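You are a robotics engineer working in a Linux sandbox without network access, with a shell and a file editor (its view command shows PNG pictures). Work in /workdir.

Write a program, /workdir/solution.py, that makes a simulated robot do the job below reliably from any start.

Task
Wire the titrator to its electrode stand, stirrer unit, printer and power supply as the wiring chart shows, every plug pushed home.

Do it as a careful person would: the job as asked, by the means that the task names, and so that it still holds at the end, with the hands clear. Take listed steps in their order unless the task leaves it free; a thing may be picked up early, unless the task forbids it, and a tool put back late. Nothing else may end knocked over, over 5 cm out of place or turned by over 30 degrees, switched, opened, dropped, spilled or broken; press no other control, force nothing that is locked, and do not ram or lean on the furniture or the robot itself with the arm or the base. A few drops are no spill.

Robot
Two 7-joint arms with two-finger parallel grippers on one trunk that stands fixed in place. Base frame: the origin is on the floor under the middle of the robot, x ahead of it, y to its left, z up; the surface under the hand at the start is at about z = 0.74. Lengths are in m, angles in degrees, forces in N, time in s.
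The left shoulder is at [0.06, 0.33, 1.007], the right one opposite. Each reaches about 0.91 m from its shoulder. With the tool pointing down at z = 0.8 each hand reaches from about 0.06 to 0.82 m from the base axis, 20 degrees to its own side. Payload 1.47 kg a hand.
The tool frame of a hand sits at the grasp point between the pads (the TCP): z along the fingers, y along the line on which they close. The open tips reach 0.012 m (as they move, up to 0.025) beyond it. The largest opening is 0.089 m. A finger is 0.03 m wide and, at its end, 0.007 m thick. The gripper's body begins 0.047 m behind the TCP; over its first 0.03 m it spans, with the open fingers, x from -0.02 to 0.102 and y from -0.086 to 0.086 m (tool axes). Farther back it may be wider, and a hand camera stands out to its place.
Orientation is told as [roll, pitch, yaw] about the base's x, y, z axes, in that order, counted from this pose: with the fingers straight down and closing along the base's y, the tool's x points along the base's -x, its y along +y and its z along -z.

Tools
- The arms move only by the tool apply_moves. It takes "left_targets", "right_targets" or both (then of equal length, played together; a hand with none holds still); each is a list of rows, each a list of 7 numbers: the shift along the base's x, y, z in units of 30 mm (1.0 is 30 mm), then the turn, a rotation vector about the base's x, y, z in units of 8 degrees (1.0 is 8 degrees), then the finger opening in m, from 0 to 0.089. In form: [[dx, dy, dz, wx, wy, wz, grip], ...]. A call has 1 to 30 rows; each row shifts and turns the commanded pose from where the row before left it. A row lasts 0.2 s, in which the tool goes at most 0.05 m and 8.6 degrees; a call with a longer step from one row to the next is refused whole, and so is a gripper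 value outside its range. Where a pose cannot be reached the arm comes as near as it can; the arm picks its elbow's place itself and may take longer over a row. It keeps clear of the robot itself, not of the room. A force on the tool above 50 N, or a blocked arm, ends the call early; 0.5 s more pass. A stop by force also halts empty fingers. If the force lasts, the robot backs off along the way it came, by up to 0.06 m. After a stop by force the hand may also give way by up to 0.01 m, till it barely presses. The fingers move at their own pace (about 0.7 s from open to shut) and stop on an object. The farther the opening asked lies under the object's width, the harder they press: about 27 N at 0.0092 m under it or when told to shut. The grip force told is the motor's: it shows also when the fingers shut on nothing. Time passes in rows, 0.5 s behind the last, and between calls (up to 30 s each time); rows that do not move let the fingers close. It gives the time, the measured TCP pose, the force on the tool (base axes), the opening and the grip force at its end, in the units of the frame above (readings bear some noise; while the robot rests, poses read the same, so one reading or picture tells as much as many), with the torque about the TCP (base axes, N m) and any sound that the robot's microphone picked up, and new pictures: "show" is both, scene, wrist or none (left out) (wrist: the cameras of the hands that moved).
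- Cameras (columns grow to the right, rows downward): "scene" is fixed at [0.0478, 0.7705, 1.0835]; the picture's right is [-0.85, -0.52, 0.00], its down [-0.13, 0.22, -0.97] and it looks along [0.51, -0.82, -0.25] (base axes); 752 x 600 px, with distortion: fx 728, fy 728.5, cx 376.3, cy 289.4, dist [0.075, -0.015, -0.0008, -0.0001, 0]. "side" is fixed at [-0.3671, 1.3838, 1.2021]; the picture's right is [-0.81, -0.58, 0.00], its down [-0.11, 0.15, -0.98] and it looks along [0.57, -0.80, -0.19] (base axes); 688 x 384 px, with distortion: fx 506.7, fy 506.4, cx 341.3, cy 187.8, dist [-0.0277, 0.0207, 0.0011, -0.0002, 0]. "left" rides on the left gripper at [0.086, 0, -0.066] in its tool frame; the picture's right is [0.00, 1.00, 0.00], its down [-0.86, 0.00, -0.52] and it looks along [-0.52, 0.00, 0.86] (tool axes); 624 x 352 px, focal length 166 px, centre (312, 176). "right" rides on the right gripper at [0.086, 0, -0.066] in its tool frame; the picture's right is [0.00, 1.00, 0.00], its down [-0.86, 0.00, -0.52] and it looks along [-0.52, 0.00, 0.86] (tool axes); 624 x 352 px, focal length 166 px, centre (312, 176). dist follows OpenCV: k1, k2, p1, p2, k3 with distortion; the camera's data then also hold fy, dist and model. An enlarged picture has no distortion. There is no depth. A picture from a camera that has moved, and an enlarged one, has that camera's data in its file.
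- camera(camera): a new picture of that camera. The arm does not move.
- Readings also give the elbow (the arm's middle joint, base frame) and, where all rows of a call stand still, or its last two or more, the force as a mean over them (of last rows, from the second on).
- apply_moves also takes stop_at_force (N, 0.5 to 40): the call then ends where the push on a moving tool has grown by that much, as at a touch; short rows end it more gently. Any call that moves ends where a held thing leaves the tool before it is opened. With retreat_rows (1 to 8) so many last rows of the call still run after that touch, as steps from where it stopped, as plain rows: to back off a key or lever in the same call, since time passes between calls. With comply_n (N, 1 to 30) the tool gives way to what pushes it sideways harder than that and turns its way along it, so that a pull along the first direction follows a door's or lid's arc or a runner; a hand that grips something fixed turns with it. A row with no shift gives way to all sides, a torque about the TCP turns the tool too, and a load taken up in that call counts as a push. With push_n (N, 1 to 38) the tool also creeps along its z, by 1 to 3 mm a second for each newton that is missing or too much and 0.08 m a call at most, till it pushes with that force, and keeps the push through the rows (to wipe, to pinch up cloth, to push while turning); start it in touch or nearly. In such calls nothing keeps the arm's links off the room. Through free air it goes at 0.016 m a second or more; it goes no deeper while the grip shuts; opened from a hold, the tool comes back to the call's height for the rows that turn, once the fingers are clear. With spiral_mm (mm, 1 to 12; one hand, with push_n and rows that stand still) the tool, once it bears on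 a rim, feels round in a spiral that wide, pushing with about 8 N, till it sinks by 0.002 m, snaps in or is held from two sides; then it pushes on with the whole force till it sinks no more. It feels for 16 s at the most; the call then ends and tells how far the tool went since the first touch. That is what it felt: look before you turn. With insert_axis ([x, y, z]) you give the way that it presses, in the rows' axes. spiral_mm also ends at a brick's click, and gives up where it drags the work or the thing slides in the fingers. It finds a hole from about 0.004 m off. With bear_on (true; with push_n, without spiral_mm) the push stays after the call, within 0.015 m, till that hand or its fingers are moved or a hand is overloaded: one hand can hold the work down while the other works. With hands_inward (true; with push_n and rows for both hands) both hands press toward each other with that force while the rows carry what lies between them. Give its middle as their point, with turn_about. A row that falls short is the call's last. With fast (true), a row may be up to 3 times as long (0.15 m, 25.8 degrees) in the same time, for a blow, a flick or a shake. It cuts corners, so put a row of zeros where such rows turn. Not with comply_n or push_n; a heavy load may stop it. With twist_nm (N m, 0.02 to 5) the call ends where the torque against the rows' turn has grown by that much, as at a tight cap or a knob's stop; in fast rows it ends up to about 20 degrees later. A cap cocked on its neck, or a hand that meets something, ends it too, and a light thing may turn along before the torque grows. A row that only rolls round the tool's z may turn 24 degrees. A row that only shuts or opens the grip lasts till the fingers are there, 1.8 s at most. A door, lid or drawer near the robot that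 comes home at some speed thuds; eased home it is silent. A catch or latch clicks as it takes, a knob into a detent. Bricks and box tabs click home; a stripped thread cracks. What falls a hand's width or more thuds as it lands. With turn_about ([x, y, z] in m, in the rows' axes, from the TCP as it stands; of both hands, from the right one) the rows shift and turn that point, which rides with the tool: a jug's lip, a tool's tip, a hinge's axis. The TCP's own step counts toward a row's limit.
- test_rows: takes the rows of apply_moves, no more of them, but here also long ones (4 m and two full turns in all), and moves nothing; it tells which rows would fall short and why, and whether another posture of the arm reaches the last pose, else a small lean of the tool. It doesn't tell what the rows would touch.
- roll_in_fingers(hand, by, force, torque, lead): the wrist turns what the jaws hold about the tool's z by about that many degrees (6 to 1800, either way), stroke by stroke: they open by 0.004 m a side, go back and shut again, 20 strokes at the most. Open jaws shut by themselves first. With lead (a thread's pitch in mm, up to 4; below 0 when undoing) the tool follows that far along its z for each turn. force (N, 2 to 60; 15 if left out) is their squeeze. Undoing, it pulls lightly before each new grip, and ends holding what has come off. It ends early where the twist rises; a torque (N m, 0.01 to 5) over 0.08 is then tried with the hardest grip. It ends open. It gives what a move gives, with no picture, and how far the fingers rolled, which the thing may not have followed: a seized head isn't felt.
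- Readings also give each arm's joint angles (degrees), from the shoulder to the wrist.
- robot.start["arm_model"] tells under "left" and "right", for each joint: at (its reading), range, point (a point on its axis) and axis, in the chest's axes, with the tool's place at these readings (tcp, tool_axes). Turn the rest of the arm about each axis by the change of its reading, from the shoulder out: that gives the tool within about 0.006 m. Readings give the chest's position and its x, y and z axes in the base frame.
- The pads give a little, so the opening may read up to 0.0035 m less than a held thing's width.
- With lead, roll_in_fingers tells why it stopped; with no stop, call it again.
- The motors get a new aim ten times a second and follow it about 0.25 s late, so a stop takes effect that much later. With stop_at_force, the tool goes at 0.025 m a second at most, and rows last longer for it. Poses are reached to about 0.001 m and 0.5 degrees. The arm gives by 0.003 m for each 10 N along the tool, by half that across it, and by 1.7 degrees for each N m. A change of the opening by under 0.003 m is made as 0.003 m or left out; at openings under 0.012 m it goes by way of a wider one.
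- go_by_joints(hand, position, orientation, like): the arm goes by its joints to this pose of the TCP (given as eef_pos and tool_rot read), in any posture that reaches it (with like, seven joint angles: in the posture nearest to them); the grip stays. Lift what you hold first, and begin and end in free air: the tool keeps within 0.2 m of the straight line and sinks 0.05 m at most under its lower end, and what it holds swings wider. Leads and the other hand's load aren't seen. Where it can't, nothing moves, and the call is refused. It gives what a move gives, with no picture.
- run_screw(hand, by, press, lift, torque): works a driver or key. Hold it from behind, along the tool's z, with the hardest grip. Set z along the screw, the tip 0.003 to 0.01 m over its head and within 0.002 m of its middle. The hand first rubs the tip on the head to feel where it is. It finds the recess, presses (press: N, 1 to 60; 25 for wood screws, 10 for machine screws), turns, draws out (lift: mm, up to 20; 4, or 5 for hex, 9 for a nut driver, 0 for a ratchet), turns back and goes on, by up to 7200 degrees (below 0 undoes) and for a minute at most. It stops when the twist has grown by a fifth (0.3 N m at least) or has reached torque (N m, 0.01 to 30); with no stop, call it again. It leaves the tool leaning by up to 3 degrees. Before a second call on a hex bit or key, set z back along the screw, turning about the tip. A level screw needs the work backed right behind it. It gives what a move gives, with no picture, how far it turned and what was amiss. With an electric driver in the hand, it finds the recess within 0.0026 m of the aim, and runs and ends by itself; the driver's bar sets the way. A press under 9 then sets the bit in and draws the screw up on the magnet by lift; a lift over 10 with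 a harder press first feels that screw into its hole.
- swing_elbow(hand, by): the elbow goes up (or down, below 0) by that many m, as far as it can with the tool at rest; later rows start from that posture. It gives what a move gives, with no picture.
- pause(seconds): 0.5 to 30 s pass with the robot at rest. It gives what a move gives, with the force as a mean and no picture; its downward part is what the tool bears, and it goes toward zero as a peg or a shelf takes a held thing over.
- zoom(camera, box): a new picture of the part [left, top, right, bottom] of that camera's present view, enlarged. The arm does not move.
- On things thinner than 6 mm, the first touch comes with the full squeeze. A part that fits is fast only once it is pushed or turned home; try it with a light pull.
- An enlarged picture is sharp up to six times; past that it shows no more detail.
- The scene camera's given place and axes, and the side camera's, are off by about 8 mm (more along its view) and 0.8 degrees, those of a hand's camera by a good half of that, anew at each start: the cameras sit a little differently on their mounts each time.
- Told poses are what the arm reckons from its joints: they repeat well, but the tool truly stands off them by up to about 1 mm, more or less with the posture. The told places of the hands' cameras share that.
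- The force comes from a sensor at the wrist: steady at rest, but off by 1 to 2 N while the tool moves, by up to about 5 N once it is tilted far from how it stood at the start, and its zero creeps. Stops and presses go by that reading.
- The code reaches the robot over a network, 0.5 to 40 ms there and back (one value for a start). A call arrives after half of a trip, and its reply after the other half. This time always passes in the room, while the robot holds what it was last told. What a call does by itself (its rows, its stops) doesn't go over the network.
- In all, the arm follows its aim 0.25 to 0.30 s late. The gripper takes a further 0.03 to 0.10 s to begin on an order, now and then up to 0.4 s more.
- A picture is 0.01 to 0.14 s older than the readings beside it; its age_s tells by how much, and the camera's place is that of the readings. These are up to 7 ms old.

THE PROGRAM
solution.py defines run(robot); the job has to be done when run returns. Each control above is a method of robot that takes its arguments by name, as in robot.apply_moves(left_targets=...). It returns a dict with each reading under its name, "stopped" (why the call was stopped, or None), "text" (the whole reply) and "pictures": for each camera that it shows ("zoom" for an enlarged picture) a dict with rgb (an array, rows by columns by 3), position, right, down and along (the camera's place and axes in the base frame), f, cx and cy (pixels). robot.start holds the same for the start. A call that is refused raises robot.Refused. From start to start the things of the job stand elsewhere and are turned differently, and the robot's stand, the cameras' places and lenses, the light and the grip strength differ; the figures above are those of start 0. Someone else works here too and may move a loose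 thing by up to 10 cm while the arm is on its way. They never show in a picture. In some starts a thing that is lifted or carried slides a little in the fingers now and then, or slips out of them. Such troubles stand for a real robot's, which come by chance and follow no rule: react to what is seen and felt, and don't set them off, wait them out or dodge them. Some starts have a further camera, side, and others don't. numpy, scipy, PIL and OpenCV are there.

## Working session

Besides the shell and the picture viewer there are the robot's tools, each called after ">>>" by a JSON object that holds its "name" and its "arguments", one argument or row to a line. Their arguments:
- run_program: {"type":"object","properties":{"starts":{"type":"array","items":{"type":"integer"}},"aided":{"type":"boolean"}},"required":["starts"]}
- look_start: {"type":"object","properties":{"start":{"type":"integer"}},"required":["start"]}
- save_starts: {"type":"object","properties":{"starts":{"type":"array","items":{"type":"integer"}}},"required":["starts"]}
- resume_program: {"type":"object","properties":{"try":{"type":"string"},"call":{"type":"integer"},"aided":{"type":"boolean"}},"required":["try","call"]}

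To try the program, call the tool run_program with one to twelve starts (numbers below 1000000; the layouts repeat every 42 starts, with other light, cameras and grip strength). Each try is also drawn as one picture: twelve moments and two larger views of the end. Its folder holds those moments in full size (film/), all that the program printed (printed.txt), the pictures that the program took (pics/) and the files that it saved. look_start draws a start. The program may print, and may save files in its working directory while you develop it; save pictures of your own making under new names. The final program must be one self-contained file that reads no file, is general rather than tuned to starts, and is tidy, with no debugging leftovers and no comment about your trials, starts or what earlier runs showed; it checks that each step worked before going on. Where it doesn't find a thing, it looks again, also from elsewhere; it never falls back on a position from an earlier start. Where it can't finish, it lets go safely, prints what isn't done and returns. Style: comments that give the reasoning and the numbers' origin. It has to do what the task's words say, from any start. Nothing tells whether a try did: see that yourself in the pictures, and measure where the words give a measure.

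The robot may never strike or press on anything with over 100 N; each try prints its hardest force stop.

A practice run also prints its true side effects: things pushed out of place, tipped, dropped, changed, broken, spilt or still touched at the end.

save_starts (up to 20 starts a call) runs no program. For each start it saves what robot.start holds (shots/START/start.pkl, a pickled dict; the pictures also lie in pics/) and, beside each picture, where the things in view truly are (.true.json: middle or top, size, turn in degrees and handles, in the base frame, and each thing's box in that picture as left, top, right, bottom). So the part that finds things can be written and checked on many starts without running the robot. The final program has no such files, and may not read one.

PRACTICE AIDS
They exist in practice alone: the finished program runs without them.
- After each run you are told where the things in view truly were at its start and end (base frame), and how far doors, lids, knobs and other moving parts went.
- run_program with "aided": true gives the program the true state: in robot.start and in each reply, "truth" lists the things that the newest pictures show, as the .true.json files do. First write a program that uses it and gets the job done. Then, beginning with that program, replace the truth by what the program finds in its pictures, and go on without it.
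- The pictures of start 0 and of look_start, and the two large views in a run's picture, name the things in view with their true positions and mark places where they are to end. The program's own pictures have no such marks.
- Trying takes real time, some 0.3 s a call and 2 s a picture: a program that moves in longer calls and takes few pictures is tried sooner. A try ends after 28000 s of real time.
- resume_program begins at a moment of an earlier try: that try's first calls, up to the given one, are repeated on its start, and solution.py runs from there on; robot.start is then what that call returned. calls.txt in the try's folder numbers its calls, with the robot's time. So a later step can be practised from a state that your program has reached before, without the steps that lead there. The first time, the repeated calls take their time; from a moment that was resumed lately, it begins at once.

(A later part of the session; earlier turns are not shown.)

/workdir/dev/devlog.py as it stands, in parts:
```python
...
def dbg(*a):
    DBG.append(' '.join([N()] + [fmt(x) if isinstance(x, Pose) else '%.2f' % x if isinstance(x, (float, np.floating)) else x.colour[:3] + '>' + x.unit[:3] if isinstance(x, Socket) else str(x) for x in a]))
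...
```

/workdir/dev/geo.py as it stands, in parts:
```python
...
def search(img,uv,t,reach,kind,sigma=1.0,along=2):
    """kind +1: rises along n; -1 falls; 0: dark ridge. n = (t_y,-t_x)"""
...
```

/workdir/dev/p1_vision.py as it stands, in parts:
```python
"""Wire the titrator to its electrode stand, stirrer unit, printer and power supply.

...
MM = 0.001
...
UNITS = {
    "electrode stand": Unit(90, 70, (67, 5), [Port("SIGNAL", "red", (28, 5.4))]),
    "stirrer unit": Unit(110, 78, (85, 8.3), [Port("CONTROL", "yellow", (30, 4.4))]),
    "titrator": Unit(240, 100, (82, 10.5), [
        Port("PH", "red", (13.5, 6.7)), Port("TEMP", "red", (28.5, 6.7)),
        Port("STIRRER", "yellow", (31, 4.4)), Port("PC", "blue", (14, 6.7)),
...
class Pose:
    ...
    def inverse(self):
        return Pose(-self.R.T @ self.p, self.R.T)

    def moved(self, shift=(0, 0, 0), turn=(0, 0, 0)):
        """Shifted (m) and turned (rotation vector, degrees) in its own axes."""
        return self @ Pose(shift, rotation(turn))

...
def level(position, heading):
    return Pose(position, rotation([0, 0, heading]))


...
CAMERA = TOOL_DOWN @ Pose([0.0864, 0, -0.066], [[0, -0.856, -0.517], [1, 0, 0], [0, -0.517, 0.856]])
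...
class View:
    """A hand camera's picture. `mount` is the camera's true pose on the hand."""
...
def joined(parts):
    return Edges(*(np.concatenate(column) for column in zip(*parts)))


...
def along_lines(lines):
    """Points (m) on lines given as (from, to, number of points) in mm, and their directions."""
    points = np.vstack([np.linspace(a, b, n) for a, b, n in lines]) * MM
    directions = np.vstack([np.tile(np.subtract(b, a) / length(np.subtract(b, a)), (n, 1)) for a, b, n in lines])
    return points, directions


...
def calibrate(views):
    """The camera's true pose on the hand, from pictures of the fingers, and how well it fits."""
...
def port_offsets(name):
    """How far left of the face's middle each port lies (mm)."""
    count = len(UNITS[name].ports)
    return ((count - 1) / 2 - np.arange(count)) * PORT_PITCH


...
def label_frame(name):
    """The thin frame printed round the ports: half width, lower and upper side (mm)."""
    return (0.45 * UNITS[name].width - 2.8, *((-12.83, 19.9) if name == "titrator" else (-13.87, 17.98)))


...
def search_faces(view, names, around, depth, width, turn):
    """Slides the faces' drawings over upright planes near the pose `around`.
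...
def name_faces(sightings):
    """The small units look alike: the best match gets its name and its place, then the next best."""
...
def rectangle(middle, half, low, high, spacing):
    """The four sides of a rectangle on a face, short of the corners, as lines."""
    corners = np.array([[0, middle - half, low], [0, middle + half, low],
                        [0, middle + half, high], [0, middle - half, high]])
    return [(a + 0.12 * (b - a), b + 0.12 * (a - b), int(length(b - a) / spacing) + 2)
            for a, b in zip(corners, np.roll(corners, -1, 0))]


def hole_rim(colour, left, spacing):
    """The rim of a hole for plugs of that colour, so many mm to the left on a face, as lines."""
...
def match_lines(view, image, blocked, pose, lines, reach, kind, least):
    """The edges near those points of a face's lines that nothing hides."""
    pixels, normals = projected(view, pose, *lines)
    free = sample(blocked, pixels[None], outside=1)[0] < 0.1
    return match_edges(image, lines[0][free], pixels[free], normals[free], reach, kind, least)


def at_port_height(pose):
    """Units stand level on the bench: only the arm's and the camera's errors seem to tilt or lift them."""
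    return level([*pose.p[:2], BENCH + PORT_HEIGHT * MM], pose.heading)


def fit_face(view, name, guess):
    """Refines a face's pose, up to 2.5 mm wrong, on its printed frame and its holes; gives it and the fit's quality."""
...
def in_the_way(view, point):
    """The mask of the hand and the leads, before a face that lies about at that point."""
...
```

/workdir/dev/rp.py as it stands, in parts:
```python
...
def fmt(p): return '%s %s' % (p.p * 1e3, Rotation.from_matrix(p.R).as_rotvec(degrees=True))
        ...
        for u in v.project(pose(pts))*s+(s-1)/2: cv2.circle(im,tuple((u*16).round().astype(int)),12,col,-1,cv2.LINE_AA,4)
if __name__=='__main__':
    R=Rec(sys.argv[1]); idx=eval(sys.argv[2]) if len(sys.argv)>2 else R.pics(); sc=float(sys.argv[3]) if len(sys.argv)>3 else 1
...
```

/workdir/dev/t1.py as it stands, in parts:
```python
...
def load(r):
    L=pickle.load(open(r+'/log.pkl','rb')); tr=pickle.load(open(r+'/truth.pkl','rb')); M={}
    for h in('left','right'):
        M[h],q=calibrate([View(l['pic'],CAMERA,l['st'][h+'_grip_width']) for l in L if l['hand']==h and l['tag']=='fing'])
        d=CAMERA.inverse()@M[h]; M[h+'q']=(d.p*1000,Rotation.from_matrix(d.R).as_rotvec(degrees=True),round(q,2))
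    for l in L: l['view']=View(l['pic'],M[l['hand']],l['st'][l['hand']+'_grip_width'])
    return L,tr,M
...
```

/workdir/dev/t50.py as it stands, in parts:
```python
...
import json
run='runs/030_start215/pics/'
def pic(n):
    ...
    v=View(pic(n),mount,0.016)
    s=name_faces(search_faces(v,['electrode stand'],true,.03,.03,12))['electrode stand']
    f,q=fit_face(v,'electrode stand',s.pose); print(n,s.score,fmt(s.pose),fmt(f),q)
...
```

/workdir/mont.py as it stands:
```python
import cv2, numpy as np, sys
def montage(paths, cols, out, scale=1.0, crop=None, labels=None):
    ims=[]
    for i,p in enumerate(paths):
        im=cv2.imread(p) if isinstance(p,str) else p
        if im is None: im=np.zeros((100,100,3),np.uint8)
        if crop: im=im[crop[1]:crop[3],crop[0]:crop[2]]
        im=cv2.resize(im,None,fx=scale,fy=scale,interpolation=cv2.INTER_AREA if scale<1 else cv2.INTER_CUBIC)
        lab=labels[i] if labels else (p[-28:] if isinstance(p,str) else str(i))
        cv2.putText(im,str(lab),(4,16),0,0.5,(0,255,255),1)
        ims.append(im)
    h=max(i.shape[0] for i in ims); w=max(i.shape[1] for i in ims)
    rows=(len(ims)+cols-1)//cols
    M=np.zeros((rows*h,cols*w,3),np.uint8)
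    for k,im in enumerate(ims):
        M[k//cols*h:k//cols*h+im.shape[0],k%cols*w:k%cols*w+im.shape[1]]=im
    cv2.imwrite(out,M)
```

View /workdir/v/m1.png

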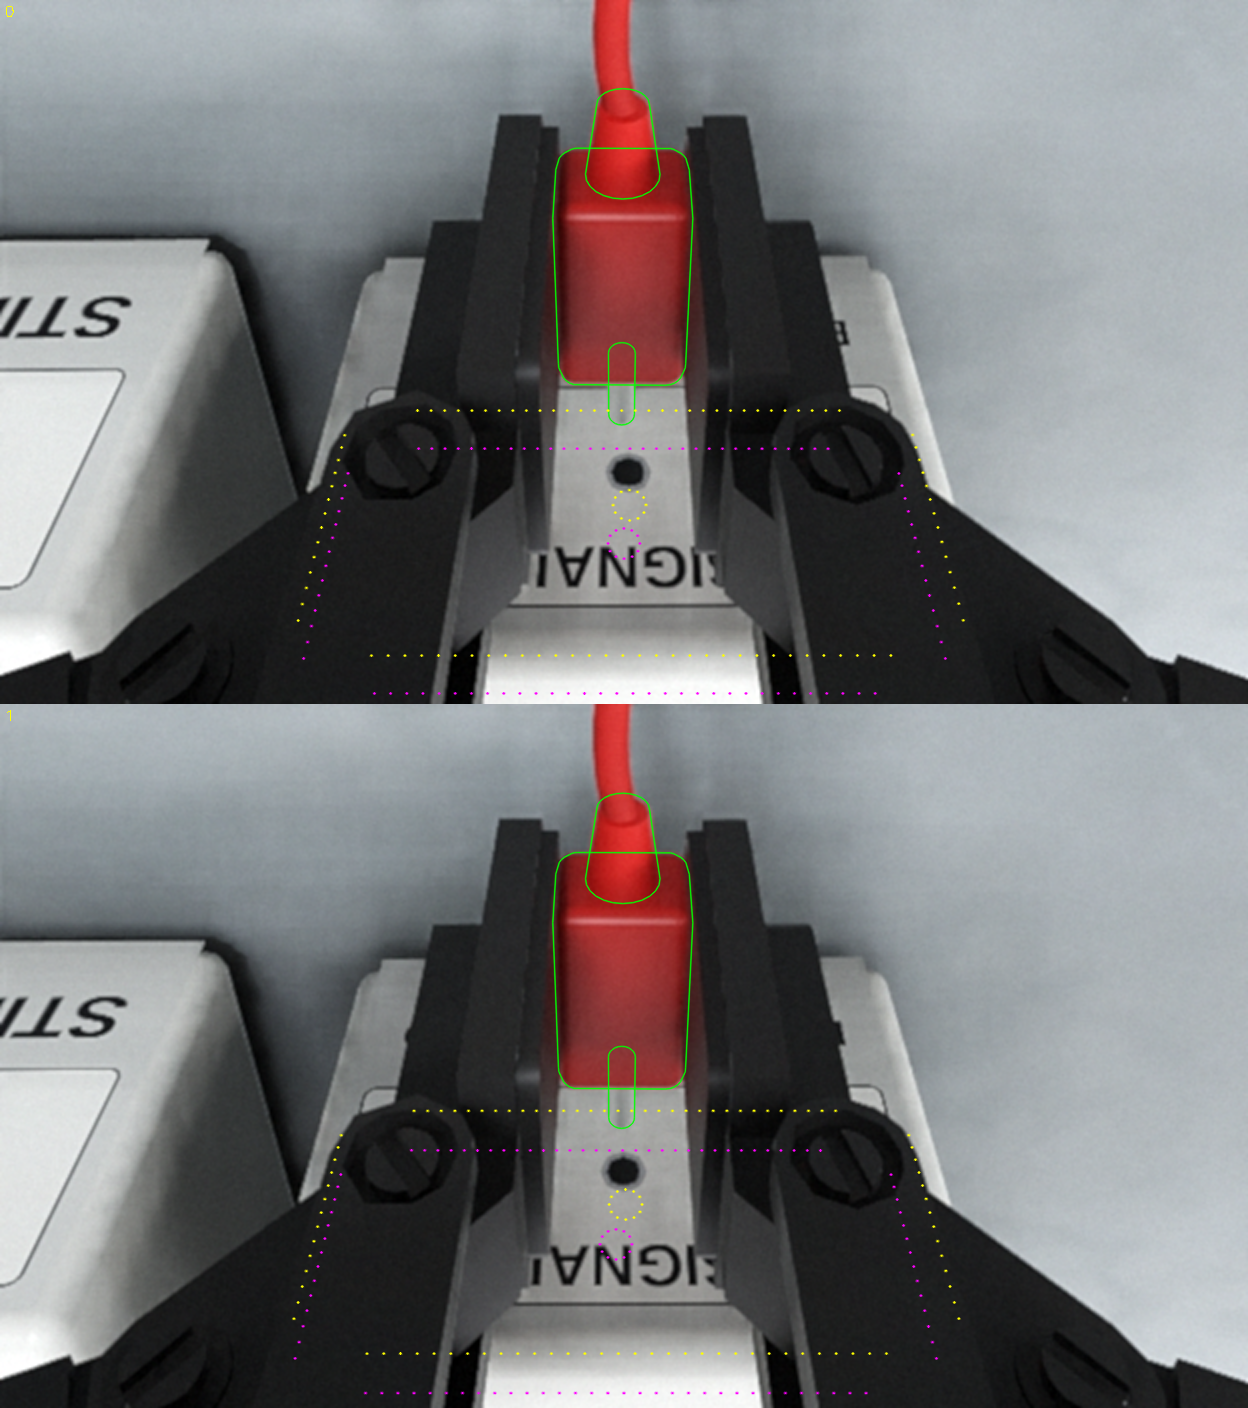

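```bash
cd /workdir; ls dev/*.py | tr '\n' ' '; grep -l "least_squares" dev/*.py
```

```text
dev/ba.py dev/ba2.py dev/ba3.py dev/calls.py dev/devlog.py dev/e1.py dev/e2.py dev/e3.py dev/e4.py dev/ev.py dev/f1.py dev/f2.py dev/final_030.py dev/geo.py dev/hl.py dev/holds.py dev/lib.py dev/lu.py dev/mv.py dev/ov.py dev/p1_vision.py dev/p1_vision_011.py dev/p1_vision_015.py dev/p1_vision_017.py dev/p1_vision_024.py dev/p2_hand.py dev/p2_hand_014.py dev/p2_hand_015.py dev/p2_hand_017.py dev/p2_hand_024.py dev/p2_hand_026.py dev/p3_job.py dev/p3_job_011.py dev/p3_job_014.py dev/p3_job_015.py dev/p3_job_017.py dev/p3_job_024.py dev/p3_job_026.py dev/rp.py dev/seat.py dev/sol_011.py dev/solution_026.py dev/sub.py dev/t1.py dev/t10.py dev/t11.py dev/t12.py dev/t13.py dev/t14.py dev/t15.py dev/t16.py dev/t17.py dev/t18.py dev/t19.py dev/t2.py dev/t20.py dev/t21.py dev/t22.py dev/t23.py dev/t24.py dev/t25.py dev/t26.py dev/t27.py dev/t28.py dev/t29.py dev/t3.py dev/t30.py dev/t31.py dev/t32.py dev/t33.py dev/t34.py dev/t4.py dev/t40.py dev/t41.py dev/t42.py dev/t43.py dev/t44.py dev/t45.py dev/t46.py dev/t47.py dev/t48.py dev/t5.py dev/t50.py dev/t6.py dev/t7.py dev/t8.py dev/t9.py dev/unused.py dev/x1.py dev/x2.py dev/x3.py dev/x4.py dev/x5.py dev/x6.py dev/ba.py
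dev/geo.py
```

```bash
cd /workdir && python3 - <<'E'
import glob,re,numpy as np
# per run and hand: calibration and mean z offset of the face fit / lineup
for f in sorted(glob.glob('runs/02[469]_*/dbg.txt')):
    L=open(f).read().split('\n'); out=f.split('/')[1]+' '
    hand=None; zs={'left':[],'right':[]}
    for l in L:
        m=re.search(r'(left|right) wound',l)
        if m: hand=m[1]
        m=re.search(r'lineup face \[([-\d. ]+)\|',l)
        if m and hand: zs[hand].append([float(x) for x in m[1].split()])
    for h in zs:
        c=[l for l in L if h+' calibrated' in l][0].split('calibrated')[1]
        out+='%s%-42s lu %-18s'%(h[0],c,np.round(np.median(zs[h],0),1) if zs[h] else '')
    print(out)
E
```

```text
024_start100 l 0.84 [-5.9 6.3 8.0|0.4 0.5 0.1]           lu [ 0.1  1.4 -3. ]  r 0.83 [-1.3 4.8 9.6|0.1 -0.2 -0.1]         lu [ 0.4 -1.2 -2.4]  
024_start104 l 0.95 [-2.1 1.5 11.7|0.3 0.4 0.2]          lu [ 0.4 -0.2 -2.6]  r 0.93 [-0.9 0.0 6.3|0.3 -0.1 0.1]          lu [-1.  -0.7 -1.6]  
024_start106 l 0.84 [-0.3 1.5 6.0|0.0 0.0 0.2]           lu [ 0.   1.1 -2.8]  r 0.86 [0.7 0.2 -4.1|0.1 -0.5 -0.0]         lu [-0.7 -1.  -2.1]  
024_start109 l 0.88 [-4.3 3.4 5.3|0.3 0.0 -0.2]          lu [ 0.1  1.  -3.2]  r 0.91 [-1.1 4.0 1.5|-0.1 -0.3 -0.2]        lu [-0.8 -0.6 -2.1]  
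024_start111 l 0.95 [-2.7 6.9 4.0|-0.7 -0.1 -0.1]        lu [-0.7 -0.6 -2.2]  r 0.89 [-1.2 0.7 4.1|-0.5 -0.2 -0.3]        lu [-0.8  0.2 -2.2]  
024_start112 l 0.90 [0.9 3.4 5.6|0.3 -0.1 -0.2]          lu [ 0.2  0.8 -3.1]  r 0.91 [-0.7 5.5 1.2|-0.3 -0.0 -0.1]        lu [-0.9 -0.7 -1.6]  
024_start113 l 0.78 [0.8 1.9 -0.1|0.1 0.1 -0.2]          lu [ 0.6 -0.3 -2.8]  r 0.81 [6.2 6.9 6.1|-0.1 0.3 0.0]           lu [-1.5  0.9 -2.1]  
024_start114 l 0.95 [2.5 1.7 4.5|0.5 0.2 -0.1]           lu [ 1.2  1.  -2.5]  r 0.85 [-1.2 3.0 1.8|-0.4 -0.1 0.3]         lu [-1.3 -0.3 -2. ]  
024_start115 l 0.89 [-1.7 3.2 1.1|-0.0 0.0 -0.3]         lu [-0.9  0.7 -2.7]  r 0.80 [-2.3 5.0 -1.3|-0.2 0.1 -0.0]        lu [-0.3 -1.  -2.7]  
024_start87 l 0.89 [-3.5 1.7 2.1|-0.0 -0.1 -0.1]        lu [-0.8 -0.6 -2.8]  r 0.85 [6.8 -1.1 8.0|-0.3 -0.5 -0.2]        lu [-0.5  0.4 -2.7]  
024_start95 l 0.93 [-5.2 1.1 4.2|0.1 0.3 -0.0]          lu [-0.2 -0.2 -2.2]  r 0.93 [-1.6 8.2 5.7|-0.3 -0.1 -0.2]        lu [-0.6  0.5 -2. ]  
024_start96 l 0.95 [-1.9 -4.5 5.2|-0.2 0.5 -0.3]        lu [ 0.8  0.9 -2.3]  r 0.93 [2.7 -3.0 5.2|-0.2 -0.4 -0.2]        lu [-0.9 -0.6 -2.5]  
026_start103 l 0.88 [2.2 3.6 -6.3|-0.1 0.4 -0.1]         lu [-4.2 -0.3 -2.9]  r 0.83 [0.1 0.1 0.3|-0.3 -0.2 0.1]          lu [-1.2  0.  -2.4]  
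026_start84 l 0.93 [-3.5 3.5 -5.8|-0.1 0.1 0.3]         lu [-0.8 -0.1 -2.7]  r 0.93 [0.5 1.3 11.5|0.2 -0.1 0.0]          lu [-0.4  0.4 -2.5]  
026_start85 l 0.93 [1.3 4.2 0.9|0.2 -0.0 -0.3]          lu [-0.2  0.2 -3.2]  r 0.82 [-1.1 -3.7 20.8|0.0 -0.1 -0.0]       lu [-0.9 -1.6 -1.9]  
026_start86 l 0.86 [4.1 2.2 3.1|0.2 -0.1 0.2]           lu [ 0.3 -0.2 -3.1]  r 0.86 [-0.8 -0.9 3.2|-0.1 -0.1 0.1]        lu [-1.   0.4 -1.9]  
026_start89 l 0.91 [-1.0 -0.5 6.7|-0.2 0.4 0.3]         lu [-0.5  0.8 -2.2]  r 0.89 [1.9 1.3 8.7|0.4 -0.4 -0.1]          lu [-0.6 -1.3 -2.5]  
026_start90 l 0.87 [-2.9 2.0 -3.2|-0.2 -0.1 -0.1]       lu [-0.2 -0.4 -2.6]  r 0.80 [3.9 3.1 -2.2|-0.2 -0.1 -0.1]        lu [-0.8 -0.1 -2.1]  
026_start92 l 0.84 [-0.7 5.8 16.1|0.1 -0.2 0.4]         lu [-0.3  0.6 -2.9]  r 0.90 [-5.4 5.7 8.3|-0.4 -0.1 0.4]         lu [-0.7 -0.6 -2.1]  
026_start93 l 0.89 [2.0 6.9 1.8|0.2 -0.1 0.3]           lu [ 0.4  0.9 -2.3]  r 0.89 [2.3 1.9 18.3|0.1 -0.5 -0.2]         lu [-0.2 -1.1 -1.9]  
026_start94 l 0.91 [-3.0 2.2 0.3|-0.1 -0.0 -0.5]        lu [-0.1 -0.2 -2.7]  r 0.82 [4.2 5.5 -2.5|-0.1 -0.2 -0.5]        lu [-1.2  0.5 -2.2]  
026_start97 l 0.89 [-5.5 5.1 -2.3|-0.1 0.4 -0.1]        lu [ 0.4 -0.5 -3. ]  r 0.92 [-6.2 5.2 5.5|-0.3 0.6 -0.4]         lu [ 0.   0.2 -2.7]  
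026_start98 l 0.95 [-0.2 7.4 2.7|-0.1 0.2 0.3]          lu [-1.1 -1.5 -2.7]  r 0.93 [-0.7 5.7 5.5|-0.3 -0.2 -0.2]        lu [-0.2  0.4 -2. ]  
026_start99 l 0.86 [-1.5 -2.4 -4.2|0.1 0.4 -0.2]        lu [-1.1  1.1 -2.4]  r 0.88 [-0.2 6.4 3.2|-0.1 -0.1 -0.0]        lu [-0.8 -0.8 -2.6]  
029_start101 l 0.94 [-3.8 5.1 12.8|0.1 0.1 0.6]          lu [-0.3 -1.  -2.2]  r 0.89 [3.7 0.8 -2.8|-0.2 -0.3 0.2]         lu [-0.1  0.3 -1.8]  
029_start102 l 0.95 [1.5 4.0 2.8|0.0 0.4 -0.1]           lu [ 0.1  0.5 -3.3]  r 0.86 [-0.3 -0.6 -3.8|-0.2 -0.1 0.3]       lu [-0.9 -1.6 -2.3]  
029_start105 l 0.94 [0.6 1.8 3.2|0.0 0.2 0.4]            lu [-0.2 -0.2 -2.3]  r 0.81 [-0.2 -0.8 7.1|0.1 -0.1 -0.4]        lu [-0.8  0.3 -2.5]  
029_start107 l 0.95 [-2.4 7.1 6.7|0.0 -0.1 0.3]          lu [ 0.1 -0.3 -2.6]  r 0.89 [2.3 1.4 7.1|0.2 0.0 0.2]            lu [ 0.2  0.5 -2.3]  
029_start121 l 0.93 [-2.7 1.7 2.2|0.1 0.3 -0.1]          lu [ 0.3 -0.2 -2.6]  r 0.89 [3.3 3.3 -0.2|-0.5 -0.5 -0.5]        lu [-0.9  0.2 -2.2]  
029_start122 l 0.93 [-1.0 -1.0 1.2|-0.4 0.3 -0.1]        lu [ 0.   0.7 -2.7]  r 0.93 [-1.8 3.3 4.2|-0.5 -0.3 0.3]         lu [-0.5 -1.4 -2.4]  
029_start123 l 0.90 [-2.7 -0.0 4.2|0.1 0.1 0.0]          lu [-0.8 -1.2 -2.2]  r 0.92 [3.1 4.4 1.6|-0.2 -0.2 0.1]          lu [-0.6 -0.7 -2.4]  
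029_start124 l 0.93 [5.2 5.3 5.9|-0.0 -0.3 0.3]          lu [-0.2 -0.2 -2.6]  r 0.94 [0.9 -3.0 8.9|-0.0 -0.0 -0.1]        lu [-0.8  0.1 -2.2]  
029_start125 l 0.93 [-4.7 2.2 6.1|0.4 0.1 -0.1]          lu [-0.1  0.6 -3. ]  r 0.86 [3.4 6.2 3.2|0.0 -0.2 0.0]           lu [-1.  -1.1 -1.8]  
029_start88 l 0.91 [2.9 3.9 4.1|0.3 0.3 0.1]            lu [ 1.5  0.1 -1.2]  r 0.82 [-0.7 3.0 -3.4|-0.1 0.3 0.3]         lu [-0.6  0.5 -2.4]  
029_start91 l 0.90 [-0.4 5.3 6.6|0.2 0.4 0.0]           lu [-0.1  1.1 -2.6]  r 0.87 [-2.8 4.8 7.1|-0.3 -0.2 -0.1]        lu [-0.2 -1.  -2.7]  
029_start92 l 0.85 [-0.7 5.8 16.1|0.1 -0.2 0.4]         lu [-0.1 -0.4 -3.2]  r 0.90 [-5.4 5.7 8.3|-0.4 -0.1 0.4]         lu [-0.9  0.2 -1.8]  
```

```bash
cd /workdir && cat > dev/bundle.py <<'E'
"""true camera mount (and focal scale) from many views of the faces"""
import sys; sys.path.insert(0,'dev')
from rp import *
import json
from scipy.optimize import least_squares
def pic(run,n):
    d=json.load(open(run+'/pics/%03d_zoom.json'%n)); d['rgb']=cv2.imread(run+'/pics/%03d_zoom.png'%n)[...,::-1]; return d
def face_obs(v,name,guess,reach=.03):
    ss=name_faces(search_faces(v,[name],guess,reach,reach,6))
    if name not in ss: return None
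    f,q=fit_face(v,name,ss[name].pose)
    if q<0.9: return None
    frame=along_lines(rectangle(0,*label_frame(name),2.5))
    holes=along_lines([l for p,y in zip(UNITS[name].ports,port_offsets(name)) for l in hole_rim(p.fits,y,3)])
    blocked=cv2.dilate(in_the_way(v,f.p),np.ones((5,5))).astype(np.float32); im=np.log(v.grey+10)
    e=joined([match_lines(v,im,blocked,f,frame,2,'line',.025),match_lines(v,im,blocked,f,holes,2,'rise',.25)])
    k=e.found&(abs(e.offsets)<1)
    return dict(v=v,name=name,pose=f,pts=e.points[k],tgt=(e.pixels+e.normals*e.offsets[:,None])[k],nrm=e.normals[k])
def bundle(obs,mount,free_f=True):
    names=sorted({o['name'] for o in obs}); p0={o['name']:at_port_height(o['pose']) for o in obs}
    def res(x):
        m=mount.moved(x[:3]*MM,x[3:6]); r=[]
        for i,o in enumerate(obs):
            k=names.index(o['name']); y=x[7+3*k:10+3*k]; h=x[7+3*len(names)+6*i:][:6]
            face=p0[o['name']].moved([y[0]*MM,y[1]*MM,0],[0,0,y[2]])
            cam=o['v'].hand.moved(h[:3]*MM,h[3:])@m; q=cam.inverse()(face(o['pts']))
            px=o['v'].centre+o['v'].f*(1+x[6]/100)*q[:,:2]/q[:,2:]
            r+=[((px-o['tgt'])*o['nrm']).sum(1)/0.5,h[:3]/0.6,h[3:]/0.08]
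        return np.concatenate(r+[x[:3]/20,x[3:6]/3,[x[6]/(3 if free_f else 1e-3)]])
    s=least_squares(res,np.zeros(7+3*len(names)+6*len(obs)),loss='soft_l1')
    sd=np.sqrt(np.diag(np.linalg.inv(s.jac.T@s.jac)))
    return mount.moved(s.x[:3]*MM,s.x[3:6]),s.x[6],sd[:7],{n:p0[n].moved([s.x[7+3*k]*MM,s.x[8+3*k]*MM,0],[0,0,s.x[9+3*k]]) for k,n in enumerate(names)},s.cost
if __name__=='__main__':
    run='runs/030_start215'
    mount,q=calibrate([View(pic(run,7),CAMERA,0.0888),View(pic(run,10),CAMERA,0.0301)])
    T={'electrode stand':level([0.684,0.274,.786],1),'stirrer unit':level([.682,.153,.786],1),'titrator':level([.664,-.054,.786],2)}
    T={n:p.moved([-.07,0,0]) for n,p in T.items()}
    obs=[]
    for n,w in ((7,.0888),(12,.0888),(13,.0888),(32,.03),(52,.016),(55,.016),(63,.016),(103,.016),(105,.016),(113,.016),(95,.03)):
        v=View(pic(run,n),mount,w)
        for name in T:
            o=face_obs(v,name,T[name])
            if o: obs.append(o); print(n,name,fmt(T[name].inverse()@o['pose']),len(o['pts']))
    print('fingers',fmt(CAMERA.inverse()@mount))
    for ff in (False,True):
        m,f,sd,faces,c=bundle(obs,mount,ff); print(fmt(CAMERA.inverse()@m),f,sd,c)
        for n in faces: print('  ',n,fmt(T[n].inverse()@faces[n]))
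E
python3 dev/bundle.py
```

```text
7 electrode stand [-11.59  -4.37   0.01] [-0.   -0.    0.39] 32
7 stirrer unit [-10.94   1.32  -0.01] [0.01 0.   0.42] 39
52 stirrer unit [-5.33 -9.37  0.02] [-0.   -0.    0.44] 18
52 titrator [ 2.23  3.39 -5.06] [-0.03 -0.21  0.44] 70
55 electrode stand [ 8.23 -0.66 -2.35] [-0.1   0.06 -0.05] 104
55 stirrer unit [ 8.73  1.64 -2.26] [ 0.03 -0.01  0.65] 89
63 electrode stand [ 8.41 -1.2  -2.71] [-0.12  0.09 -0.04] 104
63 stirrer unit [ 8.76  1.12 -2.53] [ 0.05 -0.03  0.76] 86
103 titrator [-1.02 -3.56 -4.26] [ 0.05 -0.33  0.36] 117
105 titrator [ 7.71  5.22 -1.34] [ 0.11 -0.    0.56] 289
113 titrator [ 7.09  5.25 -1.32] [ 0.13 -0.01  0.65] 292
fingers [-0.68  5.77 -6.65] [ 0.18  0.04 -0.15]
[ -1.97   1.84 -17.88] [-0.02 -0.08 -0.11] 4.6292918749908705e-07 [0.97 0.53 0.68 0.08 0.17 0.12 0.  ] 207.9439211517417
   electrode stand [-2.64 -2.77  0.  ] [0.   0.   0.12]
   stirrer unit [-2.73 -0.68  0.  ] [0.   0.   0.48]
   titrator [-4.47  2.91  0.  ] [0.   0.   0.36]
[ -1.93   1.81 -18.2 ] [-0.03 -0.08 -0.11] 0.14822221318155912 [0.98 0.54 1.39 0.09 0.17 0.12 0.57] 207.9095199926448
   electrode stand [-2.64 -2.7   0.  ] [0.   0.   0.13]
   stirrer unit [-2.72 -0.62  0.  ] [0.   0.   0.48]
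   titrator [-4.45  2.97  0.  ] [0.   0.   0.36]
```

```bash
cd /workdir && ls dev && wc -l dev/p*.py && cat dev/bundle.py && cat dev/t50.py
```

```text
ba.py
ba2.py
ba3.py
bundle.py
cal0.pkl
cal1.pkl
cal3.pkl
calls.py
devlog.py
e1.py
e2.py
e3.py
e4.py
ev.py
f1.py
f2.py
face_ele.png
face_pow.png
face_pri.png
face_sti.png
face_tit.png
final_030.py
geo.py
held.pkl
hl.py
holds.pkl
holds.py
lib.py
lu.pkl
lu.py
mv.py
ov.py
p1_vision.py
p1_vision_011.py
p1_vision_015.py
p1_vision_017.py
p1_vision_024.py
p2_hand.py
p2_hand_014.py
p2_hand_015.py
p2_hand_017.py
p2_hand_024.py
p2_hand_026.py
p3_job.py
p3_job_011.py
p3_job_014.py
p3_job_015.py
p3_job_017.py
p3_job_024.py
p3_job_026.py
rp.py
seat.py
slips.pkl
sol_011.py
solution_026.py
sub.py
t1.py
t10.py
t11.py
t12.py
t13.py
t14.py
t15.py
t16.py
t17.py
t18.py
t19.py
t2.py
t20.py
t21.py
t22.py
t23.py
t24.py
t25.py
t26.py
t27.py
t28.py
t29.py
t3.py
t30.py
t31.py
t32.py
t33.py
t34.py
t4.py
t40.py
t41.py
t42.py
t43.py
t44.py
t45.py
t46.py
t47.py
t48.py
t5.py
t50.py
t6.py
t7.py
t8.py
t9.py
unused.py
x1.py
x2.py
x3.py
x4.py
x5.py
x6.py
   819 dev/p1_vision.py
   729 dev/p1_vision_011.py
   731 dev/p1_vision_015.py
   784 dev/p1_vision_017.py
   808 dev/p1_vision_024.py
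   165 dev/p2_hand.py
   138 dev/p2_hand_014.py
   142 dev/p2_hand_015.py
   149 dev/p2_hand_017.py
   154 dev/p2_hand_024.py
   154 dev/p2_hand_026.py
   771 dev/p3_job.py
   489 dev/p3_job_011.py
   595 dev/p3_job_014.py
   628 dev/p3_job_015.py
   702 dev/p3_job_017.py
   741 dev/p3_job_024.py
   748 dev/p3_job_026.py
  9447 total
"""true camera mount (and focal scale) from many views of the faces"""
import sys; sys.path.insert(0,'dev')
from rp import *
import json
from scipy.optimize import least_squares
def pic(run,n):
    d=json.load(open(run+'/pics/%03d_zoom.json'%n)); d['rgb']=cv2.imread(run+'/pics/%03d_zoom.png'%n)[...,::-1]; return d
def face_obs(v,name,guess,reach=.03):
    ss=name_faces(search_faces(v,[name],guess,reach,reach,6))
    if name not in ss: return None
    f,q=fit_face(v,name,ss[name].pose)
    if q<0.9: return None
    frame=along_lines(rectangle(0,*label_frame(name),2.5))
    holes=along_lines([l for p,y in zip(UNITS[name].ports,port_offsets(name)) for l in hole_rim(p.fits,y,3)])
    blocked=cv2.dilate(in_the_way(v,f.p),np.ones((5,5))).astype(np.float32); im=np.log(v.grey+10)
    e=joined([match_lines(v,im,blocked,f,frame,2,'line',.025),match_lines(v,im,blocked,f,holes,2,'rise',.25)])
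    k=e.found&(abs(e.offsets)<1)
    return dict(v=v,name=name,pose=f,pts=e.points[k],tgt=(e.pixels+e.normals*e.offsets[:,None])[k],nrm=e.normals[k])
def bundle(obs,mount,free_f=True):
    names=sorted({o['name'] for o in obs}); p0={o['name']:at_port_height(o['pose']) for o in obs}
    def res(x):
        m=mount.moved(x[:3]*MM,x[3:6]); r=[]
        for i,o in enumerate(obs):
            k=names.index(o['name']); y=x[7+3*k:10+3*k]; h=x[7+3*len(names)+6*i:][:6]
            face=p0[o['name']].moved([y[0]*MM,y[1]*MM,0],[0,0,y[2]])
            cam=o['v'].hand.moved(h[:3]*MM,h[3:])@m; q=cam.inverse()(face(o['pts']))
            px=o['v'].centre+o['v'].f*(1+x[6]/100)*q[:,:2]/q[:,2:]
            r+=[((px-o['tgt'])*o['nrm']).sum(1)/0.5,h[:3]/0.6,h[3:]/0.08]
        return np.concatenate(r+[x[:3]/20,x[3:6]/3,[x[6]/(3 if free_f else 1e-3)]])
    s=least_squares(res,np.zeros(7+3*len(names)+6*len(obs)),loss='soft_l1')
    sd=np.sqrt(np.diag(np.linalg.inv(s.jac.T@s.jac)))
    return mount.moved(s.x[:3]*MM,s.x[3:6]),s.x[6],sd[:7],{n:p0[n].moved([s.x[7+3*k]*MM,s.x[8+3*k]*MM,0],[0,0,s.x[9+3*k]]) for k,n in enumerate(names)},s.cost
if __name__=='__main__':
    run='runs/030_start215'
    mount,q=calibrate([View(pic(run,7),CAMERA,0.0888),View(pic(run,10),CAMERA,0.0301)])
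    T={'electrode stand':level([0.684,0.274,.786],1),'stirrer unit':level([.682,.153,.786],1),'titrator':level([.664,-.054,.786],2)}
    T={n:p.moved([-.07,0,0]) for n,p in T.items()}
    obs=[]
    for n,w in ((7,.0888),(12,.0888),(13,.0888),(32,.03),(52,.016),(55,.016),(63,.016),(103,.016),(105,.016),(113,.016),(95,.03)):
        v=View(pic(run,n),mount,w)
        for name in T:
            o=face_obs(v,name,T[name])
            if o: obs.append(o); print(n,name,fmt(T[name].inverse()@o['pose']),len(o['pts']))
    print('fingers',fmt(CAMERA.inverse()@mount))
    for ff in (False,True):
        m,f,sd,faces,c=bundle(obs,mount,ff); print(fmt(CAMERA.inverse()@m),f,sd,c)
        for n in faces: print('  ',n,fmt(T[n].inverse()@faces[n]))
import sys; sys.path.insert(0,'dev')
from rp import *
import json
run='runs/030_start215/pics/'
def pic(n):
    d=json.load(open(run+'%03d_zoom.json'%n)); d['rgb']=cv2.imread(run+'%03d_zoom.png'%n)[...,::-1]; return d
mount,q=calibrate([View(pic(7),CAMERA,0.0888),View(pic(10),CAMERA,0.0301)])
print('left',fmt(CAMERA.inverse()@mount),q)
m2,q=calibrate([View(pic(20),CAMERA,0.0888),View(pic(23),CAMERA,0.0301)])
print('right',fmt(CAMERA.inverse()@m2),q)
true=level([0.684,0.274,BENCH+.046],1).moved([-.07,0,0]); print('true',fmt(true))
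ims=[]
for n in (55,63):
    v=View(pic(n),mount,0.016)
    s=name_faces(search_faces(v,['electrode stand'],true,.03,.03,12))['electrode stand']
    f,q=fit_face(v,'electrode stand',s.pose); print(n,s.score,fmt(s.pose),fmt(f),q)
    v=View(pic(n+3+(n==63)),mount,0.016)
    hold,q=fit_held(v,'red',Pose([.011,0,-.0205]),(4*MM,1*MM,3)); print(' hold',fmt(hold),q)
    g=level(f.p,f.heading)
    p,q=fit_port(v,'red',g,v.hand@hold); print(' port',p*1e3,q, 'cam',fmt(v.camera))
    im=img(v,2); draw(v,'red',v.hand@hold,im,s=2); drawface(v,'electrode stand',at_port_height(g),im,s=2); drawface(v,'electrode stand',true,im,(0,255,255),s=2); ims.append(im)
montage(ims,1,'v/m1.png',1)
```

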